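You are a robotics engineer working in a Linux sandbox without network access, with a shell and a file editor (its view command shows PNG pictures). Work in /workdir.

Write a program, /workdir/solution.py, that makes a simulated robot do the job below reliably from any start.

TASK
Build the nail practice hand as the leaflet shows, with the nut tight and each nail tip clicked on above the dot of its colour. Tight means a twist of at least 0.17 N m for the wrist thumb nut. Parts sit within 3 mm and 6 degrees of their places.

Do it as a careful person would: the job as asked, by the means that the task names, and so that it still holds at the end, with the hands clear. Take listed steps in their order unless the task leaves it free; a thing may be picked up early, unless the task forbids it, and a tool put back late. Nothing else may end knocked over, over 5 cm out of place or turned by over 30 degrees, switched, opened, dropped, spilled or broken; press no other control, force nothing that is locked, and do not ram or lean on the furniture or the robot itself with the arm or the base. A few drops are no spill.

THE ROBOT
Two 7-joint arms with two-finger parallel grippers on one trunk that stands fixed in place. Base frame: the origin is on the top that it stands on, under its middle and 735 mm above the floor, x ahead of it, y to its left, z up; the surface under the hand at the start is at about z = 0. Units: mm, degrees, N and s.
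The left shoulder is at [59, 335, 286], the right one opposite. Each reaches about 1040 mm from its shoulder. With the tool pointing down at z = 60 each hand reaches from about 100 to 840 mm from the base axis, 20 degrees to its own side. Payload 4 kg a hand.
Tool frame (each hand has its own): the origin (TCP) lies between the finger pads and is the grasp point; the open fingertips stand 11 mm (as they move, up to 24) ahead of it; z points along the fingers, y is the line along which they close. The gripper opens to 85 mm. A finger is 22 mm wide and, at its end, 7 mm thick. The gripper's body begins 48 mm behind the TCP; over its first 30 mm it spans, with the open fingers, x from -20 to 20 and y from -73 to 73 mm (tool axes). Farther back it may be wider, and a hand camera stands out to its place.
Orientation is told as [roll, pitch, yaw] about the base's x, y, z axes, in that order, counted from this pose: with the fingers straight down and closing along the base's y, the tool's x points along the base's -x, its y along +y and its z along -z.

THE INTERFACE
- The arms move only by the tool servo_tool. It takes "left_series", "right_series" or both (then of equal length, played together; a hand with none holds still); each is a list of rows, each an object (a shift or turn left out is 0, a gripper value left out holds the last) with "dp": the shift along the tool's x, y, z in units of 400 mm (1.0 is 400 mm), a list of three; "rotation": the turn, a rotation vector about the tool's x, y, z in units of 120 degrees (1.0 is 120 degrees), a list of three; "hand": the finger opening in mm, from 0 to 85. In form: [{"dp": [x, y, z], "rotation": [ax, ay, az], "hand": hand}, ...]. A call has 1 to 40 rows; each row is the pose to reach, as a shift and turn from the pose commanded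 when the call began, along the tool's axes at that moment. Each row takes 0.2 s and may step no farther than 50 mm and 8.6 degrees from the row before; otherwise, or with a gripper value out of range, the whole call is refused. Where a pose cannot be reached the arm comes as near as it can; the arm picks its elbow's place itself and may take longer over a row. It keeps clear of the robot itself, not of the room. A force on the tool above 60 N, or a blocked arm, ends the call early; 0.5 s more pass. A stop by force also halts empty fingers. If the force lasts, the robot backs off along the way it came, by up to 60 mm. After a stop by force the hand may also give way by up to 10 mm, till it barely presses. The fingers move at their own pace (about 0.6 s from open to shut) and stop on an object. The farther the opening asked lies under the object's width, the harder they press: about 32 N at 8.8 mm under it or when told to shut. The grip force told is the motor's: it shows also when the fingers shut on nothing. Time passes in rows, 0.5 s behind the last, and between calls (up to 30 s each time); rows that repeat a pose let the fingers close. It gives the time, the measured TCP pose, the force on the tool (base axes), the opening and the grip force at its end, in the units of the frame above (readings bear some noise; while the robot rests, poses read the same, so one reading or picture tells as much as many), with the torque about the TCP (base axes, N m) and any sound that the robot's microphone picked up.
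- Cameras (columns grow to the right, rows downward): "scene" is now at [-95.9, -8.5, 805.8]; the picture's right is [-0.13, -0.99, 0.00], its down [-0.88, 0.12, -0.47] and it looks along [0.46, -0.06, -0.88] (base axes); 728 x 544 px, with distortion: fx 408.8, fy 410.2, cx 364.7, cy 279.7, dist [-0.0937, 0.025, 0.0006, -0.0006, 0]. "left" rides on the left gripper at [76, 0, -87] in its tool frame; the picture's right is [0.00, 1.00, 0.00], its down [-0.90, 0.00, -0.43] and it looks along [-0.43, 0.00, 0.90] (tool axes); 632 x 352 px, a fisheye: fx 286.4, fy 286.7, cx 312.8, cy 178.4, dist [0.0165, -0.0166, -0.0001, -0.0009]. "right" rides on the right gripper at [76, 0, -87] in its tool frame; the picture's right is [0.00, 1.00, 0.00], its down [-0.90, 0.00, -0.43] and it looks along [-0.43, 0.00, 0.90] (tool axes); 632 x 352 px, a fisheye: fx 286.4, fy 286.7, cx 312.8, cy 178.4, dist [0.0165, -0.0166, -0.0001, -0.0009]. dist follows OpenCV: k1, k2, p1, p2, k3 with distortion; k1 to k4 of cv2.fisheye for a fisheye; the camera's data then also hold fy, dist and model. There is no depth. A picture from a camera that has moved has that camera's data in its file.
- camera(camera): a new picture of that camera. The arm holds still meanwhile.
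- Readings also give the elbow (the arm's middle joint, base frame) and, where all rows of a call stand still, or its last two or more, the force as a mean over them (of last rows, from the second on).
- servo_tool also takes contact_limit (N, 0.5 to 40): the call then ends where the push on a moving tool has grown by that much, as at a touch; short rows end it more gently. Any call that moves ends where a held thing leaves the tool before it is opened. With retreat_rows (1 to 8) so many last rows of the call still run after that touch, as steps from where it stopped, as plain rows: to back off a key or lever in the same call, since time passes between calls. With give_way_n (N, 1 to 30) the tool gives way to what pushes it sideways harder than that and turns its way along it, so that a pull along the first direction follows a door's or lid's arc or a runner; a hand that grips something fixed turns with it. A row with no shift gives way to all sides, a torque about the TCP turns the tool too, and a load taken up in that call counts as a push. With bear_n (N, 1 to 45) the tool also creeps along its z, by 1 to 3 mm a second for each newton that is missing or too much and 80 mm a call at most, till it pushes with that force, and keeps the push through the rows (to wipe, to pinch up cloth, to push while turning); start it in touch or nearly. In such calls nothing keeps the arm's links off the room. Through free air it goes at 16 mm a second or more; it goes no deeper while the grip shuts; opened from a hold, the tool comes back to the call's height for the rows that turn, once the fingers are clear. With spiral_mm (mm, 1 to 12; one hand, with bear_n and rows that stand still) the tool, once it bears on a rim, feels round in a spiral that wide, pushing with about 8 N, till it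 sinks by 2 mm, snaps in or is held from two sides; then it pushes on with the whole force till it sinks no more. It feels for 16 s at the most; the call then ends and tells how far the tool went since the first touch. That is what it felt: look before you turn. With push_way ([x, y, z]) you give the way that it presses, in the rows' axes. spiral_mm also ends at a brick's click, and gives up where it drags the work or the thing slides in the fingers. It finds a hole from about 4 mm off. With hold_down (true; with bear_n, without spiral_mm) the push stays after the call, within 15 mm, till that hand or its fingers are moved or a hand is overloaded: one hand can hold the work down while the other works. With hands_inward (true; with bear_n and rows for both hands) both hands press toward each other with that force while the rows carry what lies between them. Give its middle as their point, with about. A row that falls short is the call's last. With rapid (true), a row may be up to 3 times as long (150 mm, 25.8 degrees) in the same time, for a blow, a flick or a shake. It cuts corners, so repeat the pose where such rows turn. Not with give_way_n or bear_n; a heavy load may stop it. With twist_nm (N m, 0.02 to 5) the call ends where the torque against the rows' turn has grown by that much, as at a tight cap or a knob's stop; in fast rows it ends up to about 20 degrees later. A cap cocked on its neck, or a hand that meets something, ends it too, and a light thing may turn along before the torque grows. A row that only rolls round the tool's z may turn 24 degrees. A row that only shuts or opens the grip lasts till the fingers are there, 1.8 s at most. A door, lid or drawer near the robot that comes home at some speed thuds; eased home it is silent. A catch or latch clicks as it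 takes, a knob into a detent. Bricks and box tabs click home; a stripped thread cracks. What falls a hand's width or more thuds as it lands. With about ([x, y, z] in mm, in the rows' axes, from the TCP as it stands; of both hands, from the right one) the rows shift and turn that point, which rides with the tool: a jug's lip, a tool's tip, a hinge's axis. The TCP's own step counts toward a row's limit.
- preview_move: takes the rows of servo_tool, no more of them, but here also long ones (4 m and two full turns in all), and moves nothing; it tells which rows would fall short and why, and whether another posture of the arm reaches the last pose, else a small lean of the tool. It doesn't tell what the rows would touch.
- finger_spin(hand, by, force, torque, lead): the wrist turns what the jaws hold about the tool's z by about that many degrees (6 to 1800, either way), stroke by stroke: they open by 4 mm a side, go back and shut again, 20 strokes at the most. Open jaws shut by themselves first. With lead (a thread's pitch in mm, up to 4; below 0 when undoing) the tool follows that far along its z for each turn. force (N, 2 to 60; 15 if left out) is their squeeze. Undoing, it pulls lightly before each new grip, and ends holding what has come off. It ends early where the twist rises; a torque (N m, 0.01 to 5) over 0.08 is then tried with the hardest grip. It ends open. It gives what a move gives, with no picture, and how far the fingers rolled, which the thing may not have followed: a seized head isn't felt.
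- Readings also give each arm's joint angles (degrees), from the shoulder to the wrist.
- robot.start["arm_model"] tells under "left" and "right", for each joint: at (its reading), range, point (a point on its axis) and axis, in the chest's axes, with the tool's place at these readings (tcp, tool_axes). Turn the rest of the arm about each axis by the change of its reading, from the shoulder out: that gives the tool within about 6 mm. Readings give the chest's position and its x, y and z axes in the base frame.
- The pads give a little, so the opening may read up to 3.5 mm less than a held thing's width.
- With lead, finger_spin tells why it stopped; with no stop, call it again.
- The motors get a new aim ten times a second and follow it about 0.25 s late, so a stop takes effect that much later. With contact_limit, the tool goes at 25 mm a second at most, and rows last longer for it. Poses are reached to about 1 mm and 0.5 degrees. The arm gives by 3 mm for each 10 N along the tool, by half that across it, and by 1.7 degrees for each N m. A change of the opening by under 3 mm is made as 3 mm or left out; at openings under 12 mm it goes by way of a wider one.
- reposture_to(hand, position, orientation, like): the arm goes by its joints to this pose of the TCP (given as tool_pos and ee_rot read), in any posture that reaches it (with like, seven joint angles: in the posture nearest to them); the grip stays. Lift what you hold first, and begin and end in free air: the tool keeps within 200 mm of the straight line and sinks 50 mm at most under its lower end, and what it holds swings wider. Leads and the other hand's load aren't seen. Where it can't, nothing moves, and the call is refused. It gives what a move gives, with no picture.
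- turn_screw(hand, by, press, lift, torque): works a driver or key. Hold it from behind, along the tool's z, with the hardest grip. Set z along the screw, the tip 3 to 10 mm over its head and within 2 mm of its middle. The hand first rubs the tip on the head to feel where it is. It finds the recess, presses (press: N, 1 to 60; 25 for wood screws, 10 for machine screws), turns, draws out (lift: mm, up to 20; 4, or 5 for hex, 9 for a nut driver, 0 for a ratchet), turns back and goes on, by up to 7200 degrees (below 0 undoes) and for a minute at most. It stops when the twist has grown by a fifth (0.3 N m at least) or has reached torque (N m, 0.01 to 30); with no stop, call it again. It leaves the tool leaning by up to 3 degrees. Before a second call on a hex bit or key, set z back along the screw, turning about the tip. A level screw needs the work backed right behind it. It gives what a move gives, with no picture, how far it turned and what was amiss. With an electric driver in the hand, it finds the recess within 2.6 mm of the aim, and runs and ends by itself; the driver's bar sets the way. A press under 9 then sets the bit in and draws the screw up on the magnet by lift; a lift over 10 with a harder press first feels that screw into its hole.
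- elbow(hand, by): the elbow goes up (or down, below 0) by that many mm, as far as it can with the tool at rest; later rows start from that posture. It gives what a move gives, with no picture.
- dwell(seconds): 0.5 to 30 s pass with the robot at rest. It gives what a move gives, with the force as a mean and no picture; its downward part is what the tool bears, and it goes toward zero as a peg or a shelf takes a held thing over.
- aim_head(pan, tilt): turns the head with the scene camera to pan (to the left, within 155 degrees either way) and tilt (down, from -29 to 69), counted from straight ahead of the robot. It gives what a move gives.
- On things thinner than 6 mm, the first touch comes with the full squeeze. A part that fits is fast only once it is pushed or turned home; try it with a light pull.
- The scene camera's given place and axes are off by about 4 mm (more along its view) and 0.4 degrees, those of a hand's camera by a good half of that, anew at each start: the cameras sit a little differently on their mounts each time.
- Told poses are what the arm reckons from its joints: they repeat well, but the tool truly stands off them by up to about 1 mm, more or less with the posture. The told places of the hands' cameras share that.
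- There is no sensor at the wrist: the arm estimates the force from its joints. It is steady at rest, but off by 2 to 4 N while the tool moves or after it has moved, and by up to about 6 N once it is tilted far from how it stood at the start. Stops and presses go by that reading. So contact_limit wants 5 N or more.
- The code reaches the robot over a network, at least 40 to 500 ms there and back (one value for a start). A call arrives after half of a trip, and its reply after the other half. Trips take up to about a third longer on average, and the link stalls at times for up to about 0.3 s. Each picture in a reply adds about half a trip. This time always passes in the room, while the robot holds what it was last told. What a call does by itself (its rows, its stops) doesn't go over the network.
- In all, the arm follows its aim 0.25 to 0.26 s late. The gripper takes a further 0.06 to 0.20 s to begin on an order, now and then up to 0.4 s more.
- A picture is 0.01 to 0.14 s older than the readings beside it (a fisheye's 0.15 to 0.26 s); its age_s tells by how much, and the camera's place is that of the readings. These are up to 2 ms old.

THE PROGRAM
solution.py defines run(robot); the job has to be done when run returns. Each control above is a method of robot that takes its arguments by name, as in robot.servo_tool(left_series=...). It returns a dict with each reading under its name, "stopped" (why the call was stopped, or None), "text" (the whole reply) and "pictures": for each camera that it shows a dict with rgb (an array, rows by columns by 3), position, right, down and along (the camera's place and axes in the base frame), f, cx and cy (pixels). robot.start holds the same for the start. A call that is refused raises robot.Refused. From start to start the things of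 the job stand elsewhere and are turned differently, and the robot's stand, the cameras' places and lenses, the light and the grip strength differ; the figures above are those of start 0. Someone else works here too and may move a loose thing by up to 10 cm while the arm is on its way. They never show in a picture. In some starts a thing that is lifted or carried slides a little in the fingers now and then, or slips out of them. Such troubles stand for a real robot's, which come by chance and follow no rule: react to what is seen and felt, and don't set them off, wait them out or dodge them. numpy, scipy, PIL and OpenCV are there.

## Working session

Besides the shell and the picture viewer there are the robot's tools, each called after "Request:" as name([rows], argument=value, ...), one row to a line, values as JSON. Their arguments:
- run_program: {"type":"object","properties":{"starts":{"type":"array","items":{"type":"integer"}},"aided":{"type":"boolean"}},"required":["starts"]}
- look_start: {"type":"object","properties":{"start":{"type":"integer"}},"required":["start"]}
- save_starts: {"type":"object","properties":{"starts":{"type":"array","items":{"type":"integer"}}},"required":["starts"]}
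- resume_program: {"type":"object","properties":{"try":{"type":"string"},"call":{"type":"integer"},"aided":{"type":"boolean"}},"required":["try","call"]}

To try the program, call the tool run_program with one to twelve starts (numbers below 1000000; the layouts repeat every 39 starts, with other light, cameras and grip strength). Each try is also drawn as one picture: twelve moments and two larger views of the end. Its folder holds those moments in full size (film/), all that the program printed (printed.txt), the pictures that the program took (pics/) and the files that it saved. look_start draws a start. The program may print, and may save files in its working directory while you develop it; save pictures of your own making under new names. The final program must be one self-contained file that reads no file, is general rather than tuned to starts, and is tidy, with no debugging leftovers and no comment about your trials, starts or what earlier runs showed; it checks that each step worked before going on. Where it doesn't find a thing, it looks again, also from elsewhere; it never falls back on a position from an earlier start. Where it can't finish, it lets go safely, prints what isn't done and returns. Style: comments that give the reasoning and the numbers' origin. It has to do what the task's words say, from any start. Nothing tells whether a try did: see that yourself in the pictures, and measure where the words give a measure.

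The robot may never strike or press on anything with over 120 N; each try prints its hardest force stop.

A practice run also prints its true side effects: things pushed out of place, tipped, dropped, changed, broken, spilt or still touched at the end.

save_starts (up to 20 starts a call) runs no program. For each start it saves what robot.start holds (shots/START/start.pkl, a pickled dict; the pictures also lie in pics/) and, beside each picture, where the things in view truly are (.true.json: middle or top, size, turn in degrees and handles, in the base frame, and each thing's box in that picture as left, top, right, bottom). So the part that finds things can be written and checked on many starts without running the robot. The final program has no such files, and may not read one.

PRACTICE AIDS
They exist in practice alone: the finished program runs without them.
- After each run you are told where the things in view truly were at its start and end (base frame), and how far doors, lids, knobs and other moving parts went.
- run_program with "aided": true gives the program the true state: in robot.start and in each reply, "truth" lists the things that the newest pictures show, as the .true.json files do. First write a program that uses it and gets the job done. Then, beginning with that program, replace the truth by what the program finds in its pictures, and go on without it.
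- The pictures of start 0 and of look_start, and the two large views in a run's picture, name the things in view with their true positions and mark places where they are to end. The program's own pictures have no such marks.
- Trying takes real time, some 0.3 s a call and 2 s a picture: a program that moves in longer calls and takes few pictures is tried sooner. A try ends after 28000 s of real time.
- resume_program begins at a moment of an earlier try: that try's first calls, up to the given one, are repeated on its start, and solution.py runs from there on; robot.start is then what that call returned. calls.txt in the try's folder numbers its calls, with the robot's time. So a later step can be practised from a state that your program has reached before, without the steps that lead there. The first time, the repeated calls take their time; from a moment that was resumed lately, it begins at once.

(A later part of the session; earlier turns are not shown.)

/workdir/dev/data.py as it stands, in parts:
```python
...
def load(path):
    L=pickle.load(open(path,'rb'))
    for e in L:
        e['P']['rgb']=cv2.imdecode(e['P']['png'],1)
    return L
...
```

```bash
cd /workdir; for s in 3 6 8; do echo "--- $s"; grep "peck\|left .* tip\|nut down\|finger_spin\|nut in tool\|TROUBLE\|left nut" runs/017_start$s/printed.txt | cut -c1-170 | head -70; done
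```

```text
--- 3
TROUBLE the palm is not where it was
TROUBLE the palm is not where it was
TROUBLE the back is not where it was
 nut in tool [-0.3  0.3 26.2]
 nut down -0.09117892833819496 [-2.5 -0.1  1.1]
  [352] finger_spin fingers rolled: 1030.0 / strokes: 6
  [354] finger_spin fingers rolled: 910.0 / strokes: 6
  [356] finger_spin fingers rolled: 501.0 / strokes: 5 / stopped: the twist at the wrist rose to the torque asked for
  left nut [-1.   1.2 -0.3 -0.  -0.  -0.1] 0.83 1.00 T[532, 138] z50 yaw 76 tilt 0 wanted [533.1 136.1  50. ] yaw 4.0 tilt 0.0
  peck (1, 0) 2.5 err [0.4 0.1] z 2.5 [ 2.   0.8 10.1] then z 2.5 [ 2.3  1.2 12.8] 
  peck (1, 0) 2 err [ 0.2 -0.2] z 2.6 [-1.1  0.4  6.6] then z 2.6 [-1.1  1.8  9.7] 
  peck (1, 0) 1.5 err [0.2 0.2] z 0.8 [0.4 1.7 5.1] then z 0.8 [0.8 3.  7.1] 
  peck (1, 0) 1 err [-0.3  0.3] z 0.7 [-1.9  1.   3.3] then z 0.7 [-2.1  2.8  9.3] 
  peck (1, 0) 0.5 err [-0.4 -0. ] z 0.7 [-0.8  1.2  4.5] then z 0.7 [-0.6  1.8  7.4] 
  peck (1, 0) 0 err [ 0.3 -0.3] z 0.6 [-0.5 -0.1  4. ] then z 0.6 [-0.6  1.3  7.1] 
  peck (1, 0) -0.5 err [-0.2  0. ] z 0.8 [-1.6  3.1  6.9] then z 0.8 [-1.2  3.9  9.8] 
  peck (1, 0) -1 err [-0.3 -0.4] z 0.9 [1.1 0.5 2.1] then z 0.8 [1.4 1.8 6.4] 
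  left red tip [ 1.8  0.5 -0.   0.   0.   0.5] 0.48 1.00 T[624, 78] z37 yaw 38 tilt 4 wanted [624.8  80.3  36.5] yaw 60.0 tilt 0.0
  peck (-1, 0) 2.5 err [0.6 0.2] z 0.8 [-1.   1.6  1.5] then z -0.3 [-2.4  2.   7.1] SNAP
  left white tip [ 0.6  1.6  0.4 -0.  -0.   1.6] 0.83 1.00 T[600, -2] z37 yaw 28 tilt 0 wanted [599.8  -2.8  36.5] yaw 25.3 tilt 0.0
  peck (0, 1) 2.5 err [ 0.2 -0.3] z 1.0 [-2.8 -0.3  5. ] then z 0.8 [-2.8  0.3  8.1] 
  peck (0, 1) 2 err [ 0.2 -0. ] z 1.1 [ 0.3 -0.3  5.7] then z 1.0 [-0.7  0.3  8.5] 
  peck (0, 1) 1.5 err [0.4 0.3] z 0.9 [1.  0.  4.9] then z 0.8 [ 0.7 -0.   7.6] 
  peck (0, 1) 1 err [-0.5  0.5] z 0.9 [-1.3  0.3  5.8] then z 0.8 [-2.5  0.5  9.8] 
  peck (0, 1) 0.5 err [-0.2  0.8] z -0.1 [-2.3 -1.5  8.4] then z -0.2 [-3.1 -1.2 11.9] 
  peck (0, 1) 0 err [0.  0.5] z -0.0 [-2.7 -2.1  5.7] then z -0.1 [-3.4 -1.   9. ] 
  peck (0, 1) -0.5 err [-0.2  0.6] z 0.3 [ 1.9 -1.2  6.2] then z 0.2 [ 1.2 -0.8  8.9] 
  peck (0, 1) -1 err [-0.3  0.9] z 0.1 [-1.5 -2.4  5.5] then z -0.0 [-2.4 -1.2  8.9] 
  left pink tip [ 0.8  0.8  0.4 -0.  -0.  -0.2] 0.87 1.00 T[565, -29] z37 yaw 10 tilt 0 wanted [564.6 -29.8  36.5] yaw 10.0 tilt 0.0
  peck (0, -1) 2.5 err [0.1 0.1] z 2.4 [-1.8  1.4  9.5] then z 2.4 [-1.2  1.7 12.3] 
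  peck (0, -1) 2 err [0.  0.3] z 2.2 [0.3 1.9 9.4] then z 2.2 [-0.9  2.5 12.7] 
  peck (0, -1) 1.5 err [0.1 0.3] z 0.9 [-0.5  1.8  5.8] then z 0.8 [-1.4  2.6  8.1] 
  peck (0, -1) 1 err [ 0.  -0.5] z 0.7 [-1.2  0.7  5.1] then z 0.6 [-1.1  0.8  8.2] 
  peck (0, -1) 0.5 err [-0.  -0.1] z 1.0 [-0.1  1.9  3.9] then z 0.9 [-0.4  2.   9.1] 
  peck (0, -1) 0 err [ 0.2 -0.4] z 0.6 [-1.5 -0.8  6.2] then z 0.5 [-1.9  0.2  8.5] 
  peck (0, -1) -0.5 err [-0.2  0.1] z 0.7 [-2.   0.4  6.5] then z 0.6 [-2.9  0.9  9.2] 
  peck (0, -1) -1 err [-0.4 -0.2] z 0.6 [-1.   2.2  5.8] then z 0.6 [-2.2  2.6  8.9] 
  left purple tip [ 1.5  0.8  0.  -0.   0.   6.1] 0.93 1.00 T[523, -14] z38 yaw 4 tilt 0 wanted [521.3 -15.7  36.5] yaw -5.0 tilt 0.0
TROUBLE stuck
TROUBLE stuck
TROUBLE stuck
--- 6
TROUBLE stuck
TROUBLE stuck
--- 8
 nut in tool [ 0.5  0.5 26.9]
 nut down -5.394825276967694 [-0.2 -0.4  0.1]
  [240] finger_spin fingers rolled: 970.0 / strokes: 6
  [242] finger_spin fingers rolled: 890.0 / strokes: 6
  [244] finger_spin fingers rolled: 295.0 / strokes: 4 / stopped: the twist at the wrist rose to the torque asked for
  left nut [-0.  -0.2 -0.4  0.  -0.  -0.5] 0.86 1.00 T[392, 243] z50 yaw -91 tilt 0 wanted [392.  242.7  50. ] yaw -89.1 tilt 0.0
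  peck (1, 0) 2.5 err [-0.2 -0.3] z 2.0 [-2.7  0.4 13.6] then z 1.8 [-3.4  0.3 18.3] 
  peck (1, 0) 2 err [-0.  -0.1] z -0.6 [-1.2  1.3  6.7] then z -0.6 [-2.2  0.2 11.6] 
  peck (1, 0) 1.5 err [ 0.2 -0.2] z -0.4 [-0.1 -0.4  5. ] then z -1.3 [-1.7 -0.7 10.2] SNAP
  left red tip [ 1.1 -1.1  0.3 -0.   0.   0.1] 0.98 1.00 T[330, 153] z37 yaw -33 tilt 0 wanted [329.6 153.2  36.5] yaw -33.3 tilt 0.0
  peck (-1, 0) 2.5 err [0.3 0. ] z 2.8 [ 1.5 -3.1  9.7] then z 2.8 [ 2.5 -4.1 13.3] 
  peck (-1, 0) 2 err [ 0.5 -0.1] z 0.9 [4.3 0.1 5.3] then z -0.2 [4.3 0.3 9.6] SNAP
  left white tip [ 0.5 -0.5  0.4 -0.   0.  -0.2] 0.79 1.00 T[248, 183] z37 yaw -67 tilt 1 wanted [246.4 184.1  36.5] yaw -68.3 tilt 0.0
  peck (0, 1) 2.5 err [0.5 0.1] z 0.9 [ 0.9 -0.8  4.2] then z -0.1 [ 1.  -1.4  6.8] SNAP
  left pink tip [ 0.2  0.6  0.1 -0.  -0.  -2.6] 0.84 1.00 T[224, 221] z37 yaw -84 tilt 0 wanted [222.7 220.9  36.5] yaw -83.3 tilt 0.0
  peck (0, -1) 2.5 err [-0.2 -0.3] z 2.3 [-1.  -0.5 12.4] then z 0.2 [-1.2 -0.9 14.7] 
  peck (0, -1) 2 err [ 0.1 -0.7] z 0.0 [0.7 1.7 6.7] then z -0.4 [ 0.7  1.7 14.9] 
  peck (0, -1) 1.5 err [-0.5 -0.5] z -0.3 [-0.7  1.8  6.4] then z -0.4 [-0.3  0.7 13.1] 
  peck (0, -1) 1 err [0.  0.5] z -0.3 [-0.6  0.9  8.5] then z -0.4 [-0.6  0.7 14.2] 
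  peck (0, -1) 0.5 err [ 0.1 -0.3] z -0.4 [ 0.  -0.2  8.3] then z -0.4 [-0.  -0.5 14. ] 
  peck (0, -1) 0 err [-0.3  0.2] z -0.4 [-0.5  0.1  7.3] then z -0.5 [-0.7 -0.  12.8] 
  peck (0, -1) -0.5 err [ 0.  -0.3] z -0.5 [ 1.  -0.3  7.6] then z -0.6 [ 0.7 -0.4 13.7] 
  peck (0, -1) -1 err [ 0.4 -0.4] z -0.3 [0.5 0.1 7.9] then z -0.5 [ 0.3  0.  13.6] 
  left purple tip [-0.5  0.3  0.3  0.   0.   1.6] 0.94 1.00 T[240, 263] z38 yaw -95 tilt 0 wanted [240.5 261.6  36.5] yaw -98.1 tilt 0.0
  peck (0, 0) 2.5 err [0.3 0.3] z 1.6 [1.7 0.7 6.3] then z 1.6 [2.6 1.3 9. ] 
  peck (0, 0) 2 err [-0.5 -0.1] z 1.5 [1.4 0.4 5.5] then z 1.5 [1.6 0.8 7.8] 
  peck (0, 0) 1.5 err [ 0.3 -0.2] z 1.5 [0.3 1.3 4.5] then z 1.5 [1.6 1.3 7.3] 
  peck (0, 0) 1 err [ 0.2 -0.3] z 1.7 [ 1.4 -0.4  6. ] then z 1.6 [1.8 0.3 8.5] 
  peck (0, 0) 0.5 err [0.1 0. ] z 1.5 [1.  0.6 5.8] then z 1.3 [0.4 0.6 7.9] 
  peck (0, 0) 0 err [-0.3  0.5] z 1.5 [0.9 0.3 6.5] then z 1.4 [1.2 0.7 8.9] 
  peck (0, 0) -0.5 err [-0.4 -0.6] z 1.5 [0.6 0.4 6.4] then z 1.3 [0.1 0.4 8.6] 
  peck (0, 0) -1 err [-0.4  0.4] z 1.5 [0.8 1.5 5.7] then z 1.4 [1.4 1.7 8. ] 
  left teal tip [ 0.4  2.   0.  -0.  -0.  -7.3] 0.85 1.00 T[267, 300] z38 yaw -128 tilt 0 wanted [265.  298.9  36.5] yaw -114.8 tilt 0.0
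```

```bash
cd /workdir; df -h . | tail -1; du -sh runs; ls runs/017_start10 | head; ls runs/017_start10/pics | tail -3; grep -h "in hand" runs/017_start*/printed.txt | awk 'NR%2==1' | cut -c1-150 | head -50; python3 - <<'E'
import pickle
L=pickle.load(open('/workdir/runs/017_start8/log.pkl','rb'))
for n,k,r in L:
    if n=='finger_spin': print({a:b for a,b in r.items() if not a.startswith(('left','right','chest','text','truth'))})
E
```

```text
/dev/vda        252G  2.4G   79G   3% /
774M	runs
calls.txt
film
film.png
log.pkl
pics
printed.txt
solution.py
545_left.png
554_left.json
554_left.png
  in hand [-0.3  0.1  0.2] [-0.   0.5  0.1] 0.72 0.95 0.40 [323.4 213.9  70.7] yaw -90.6 tilt 0.5 T[323, 215] z70 yaw -91 tilt 0
  in hand [-0.4 -0.1 -0.1] [0.1 0.3 0.2] 0.87 0.73 0.38 [260.3 266.5  70.1] yaw -116.7 tilt 0.2 T[261, 266] z69 yaw -117 tilt 0
  in hand [-0.6 -0.2  0. ] [ 0.  -0.6 -0.1] 0.63 0.78 0.40 [245.4 176.5  69.6] yaw -69.8 tilt 0.7 T[246, 177] z69 yaw -70 tilt 0
  in hand [0.2 0.1 0.1] [ 0.  -0.1 -0. ] 0.70 0.81 0.44 [308.1 153.7  69.5] yaw -34.5 tilt 0.2 T[308, 155] z69 yaw -35 tilt 0
  in hand [ 0.1 -0.4  0.1] [ 0.   0.2 -0. ] 0.77 0.79 0.45 [241.9 236.9  70. ] yaw -100.0 tilt 0.1 T[243, 237] z69 yaw -100 tilt 0
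  in hand [0.  0.3 0. ] [-0.1  0.1  0.3] 0.62 0.81 0.38 [231.3 205.1  69.5] yaw -84.5 tilt 0.2 T[232, 205] z69 yaw -85 tilt 0
  in hand [ 0.3 -0.   0.2] [-0.   0.2  0. ] 0.94 0.70 0.26 [318.7 443.2  44.3] yaw 122.0 tilt 0.2 T[320, 446] z45 yaw 128 tilt 0
  in hand [0.3 0.9 0. ] [-0.1  0.1 -0. ] 0.73 0.80 0.42 [356.8 217.2  70.3] yaw -90.8 tilt 0.3 T[357, 218] z70 yaw -91 tilt 0
  in hand [ 0.2 -0.5  0. ] [ 0.  -0.3  0.1] 0.94 0.50 0.38 [291.1 130.8  69.7] yaw -35.1 tilt 0.3 T[291, 131] z70 yaw -35 tilt 0
  in hand [ 0.   0.5 -0. ] [-0.   0.  -0.1] 0.44 0.67 0.53 [210.6 162.1  69.6] yaw -70.2 tilt 0.1 T[210, 163] z70 yaw -71 tilt 0
  in hand [-0.6  0.3 -0.1] [-0.  -0.3 -0. ] 0.81 0.51 0.44 [189.2 202.5  70. ] yaw -85.0 tilt 0.3 T[188, 203] z70 yaw -86 tilt 0
  in hand [ 0.  -0.3  0. ] [0.  0.  0.1] 0.91 0.49 0.37 [206.5 244.5  70. ] yaw -99.9 tilt 0.2 T[207, 244] z71 yaw -99 tilt 0
  in hand [ 0.   0.9 -0. ] [-0.   0.3  0. ] 0.86 0.67 0.47 [233.6 279.   70.3] yaw -116.9 tilt 0.4 T[235, 280] z71 yaw -116 tilt 0
  in hand [-0.4  0.3 -0.3] [-0.2  0.  -0.1] 0.67 0.83 0.47 [539.1 104.2  69.7] yaw 3.9 tilt 0.3 T[540, 104] z70 yaw 4 tilt 0
  in hand [0.8 0.1 0.2] [-0.  -0.2  0.1] 0.89 0.74 0.39 [492.5  35.   70.6] yaw -21.3 tilt 0.2 T[492, 36] z70 yaw -21 tilt 0
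  in hand [-0.9 -0.3 -0.1] [-0.  -0.4 -0.1] 0.77 0.78 0.37 [585.1  27.3  70.1] yaw 24.9 tilt 0.5 T[585, 28] z69 yaw 25 tilt 0
  in hand [-0.7  0.3 -0.1] [-0.1 -0.2 -0.2] 0.64 0.82 0.40 [602.2  93.3  69.9] yaw 59.8 tilt 0.2 T[602, 94] z69 yaw 60 tilt 0
  in hand [0.6 0.5 0.1] [-0.1  0.   0. ] 0.90 0.79 0.33 [523.4  20.9  69.6] yaw -5.0 tilt 0.2 T[523, 21] z68 yaw -5 tilt 0
  in hand [ 0.8 -0.4  0.1] [-0.1  0.  -0. ] 0.93 0.81 0.36 [556.4  13.1  69.7] yaw 10.0 tilt 0.0 T[556, 14] z68 yaw 10 tilt 0
  in hand [ 0.5 -0.5  0.1] [ 0.1  0.2 -0. ] 0.83 0.69 0.43 [531.3 136.8  69.9] yaw 4.5 tilt 0.3 T[531, 137] z70 yaw 3 tilt 0
  in hand [-0.8  0.6 -0.1] [-0.  -0.2 -0.1] 0.79 0.51 0.46 [625.1  77.8  70. ] yaw 59.6 tilt 0.4 T[625, 78] z70 yaw 60 tilt 0
  in hand [-0.4 -0.  -0. ] [ 0.  -0.3  0.2] 0.67 0.50 0.52 [599.   -3.6  69.7] yaw 25.3 tilt 0.3 T[599, -5] z69 yaw 28 tilt 0
  in hand [ 0.4 -0.3  0.1] [ 0.  -0.2  0.1] 0.86 0.48 0.45 [563.1 -28.4  69.4] yaw 10.3 tilt 0.1 T[563, -29] z69 yaw 11 tilt 1
  in hand [ 0.5 -0.1  0.1] [ 0.  -0.1 -0.3] 0.73 0.48 0.54 [520.4 -15.7  70.6] yaw -4.9 tilt 0.2 T[520, -16] z70 yaw -6 tilt 0
  in hand [-0.6 -0.5 -0.6] [-0.2  0.   0.4] 0.56 0.94 0.47 [560.1 -10.9  69.5] yaw -171.0 tilt 0.1 T[560, -10] z69 yaw -171 tilt 0
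  in hand [0.2 0.  0. ] [-0.1  0.2  0. ] 0.92 0.73 0.34 [600.9  61.6  70.4] yaw 162.8 tilt 0.3 T[601, 61] z69 yaw 163 tilt 0
  in hand [-0.5 -0.2 -0. ] [-0.  -0.2  0.1] 0.90 0.78 0.37 [509.5  62.1  69.6] yaw -150.0 tilt 0.2 T[510, 61] z69 yaw -150 tilt 0
  in hand [-0.2  0.1  0. ] [-0.1 -0.1  0. ] 0.79 0.73 0.41 [497.4  -4.4  69.7] yaw -115.4 tilt 0.1 T[499, -5] z69 yaw -115 tilt 0
  in hand [-0.1 -0.2  0. ] [-0.   0.1  0. ] 0.93 0.79 0.35 [569.4  74.3  69.7] yaw 179.4 tilt 0.1 T[570, 73] z69 yaw 180 tilt 0
  in hand [ 0.2 -0.2  0. ] [-0.  -0.1 -0.1] 0.90 0.80 0.39 [536.2  79.8  69.7] yaw -165.6 tilt 0.2 T[537, 79] z69 yaw -165 tilt 0
  in hand [-0.5  0.3 -0.3] [-0.2  0.4 -0. ] 0.67 0.95 0.42 [359.7 237.9  69.8] yaw -89.0 tilt 0.5 T[359, 238] z69 yaw -89 tilt 0
  in hand [ 0.4 -0.3  0.1] [ 0.  -0.1 -0. ] 0.90 0.74 0.32 [293.1 289.2  70.2] yaw -115.6 tilt 0.2 T[294, 288] z69 yaw -116 tilt 0
  in hand [-0.1 -0.7  0. ] [ 0.   0.  -0.2] 0.92 0.79 0.31 [280.8 198.8  70.5] yaw -68.3 tilt 0.1 T[282, 199] z69 yaw -68 tilt 0
  in hand [0.2 0.1 0.1] [-0.   0.4 -0.1] 0.70 0.74 0.43 [344.7 176.7  69.9] yaw -33.1 tilt 0.3 T[345, 177] z69 yaw -33 tilt 0
  in hand [ 0.6 -0.4  0.2] [-0.1 -0.3 -0.2] 0.82 0.80 0.42 [276.5 260.4  70.1] yaw -98.5 tilt 0.4 T[278, 260] z70 yaw -98 tilt 0
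  in hand [1.4 0.9 0.2] [ 0.  -0.5 -0. ] 0.72 0.75 0.40 [268.4 228.1  70.2] yaw -83.2 tilt 0.7 T[270, 228] z69 yaw -83 tilt 0
  in hand [ 0.  -0.1 -0. ] [ 0.  -0.1  0. ] 0.89 0.69 0.39 [391.6 243.8  69.7] yaw -89.1 tilt 0.3 T[391, 245] z69 yaw -89 tilt 0
  in hand [-0.4  0.4 -0.1] [-0.  -0.3  0.1] 0.95 0.51 0.33 [331.3 154.1  70.1] yaw -32.9 tilt 0.5 T[330, 155] z70 yaw -33 tilt 0
  in hand [0.1 0.  0. ] [ 0.  -0.1 -0.1] 0.40 0.49 0.59 [247.5 183.1  69.9] yaw -68.7 tilt 0.1 T[247, 182] z70 yaw -68 tilt 1
  in hand [-0.3 -0.2 -0.1] [-0.  -0.2 -0. ] 0.94 0.68 0.29 [223.7 221.9  70.3] yaw -83.2 tilt 0.3 T[224, 222] z70 yaw -83 tilt 0
  in hand [-0.4 -0.1 -0.1] [ 0.  -0.2  0.1] 0.91 0.62 0.41 [240.  263.2  69.9] yaw -98.1 tilt 0.3 T[240, 264] z70 yaw -97 tilt 0
  in hand [-0.   0.1 -0. ] [-0.   0.2  0.1] 0.87 0.49 0.41 [266.4 298.6  69.6] yaw -114.8 tilt 0.4 T[266, 298] z69 yaw -114 tilt 0
{'stopped': None, 't': 452.8, 'head pan, tilt': [18.1, 60.0], 'fingers rolled': 970.0, 'strokes': 6, 'pictures': {}}
{'stopped': None, 't': 524.6, 'head pan, tilt': [18.1, 60.0], 'fingers rolled': 890.0, 'strokes': 6, 'pictures': {}}
{'stopped': 'the twist at the wrist rose to the torque asked for', 't': 563.2, 'head pan, tilt': [18.1, 60.0], 'fingers rolled': 295.0, 'strokes': 4, 'pictures': {}}
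```

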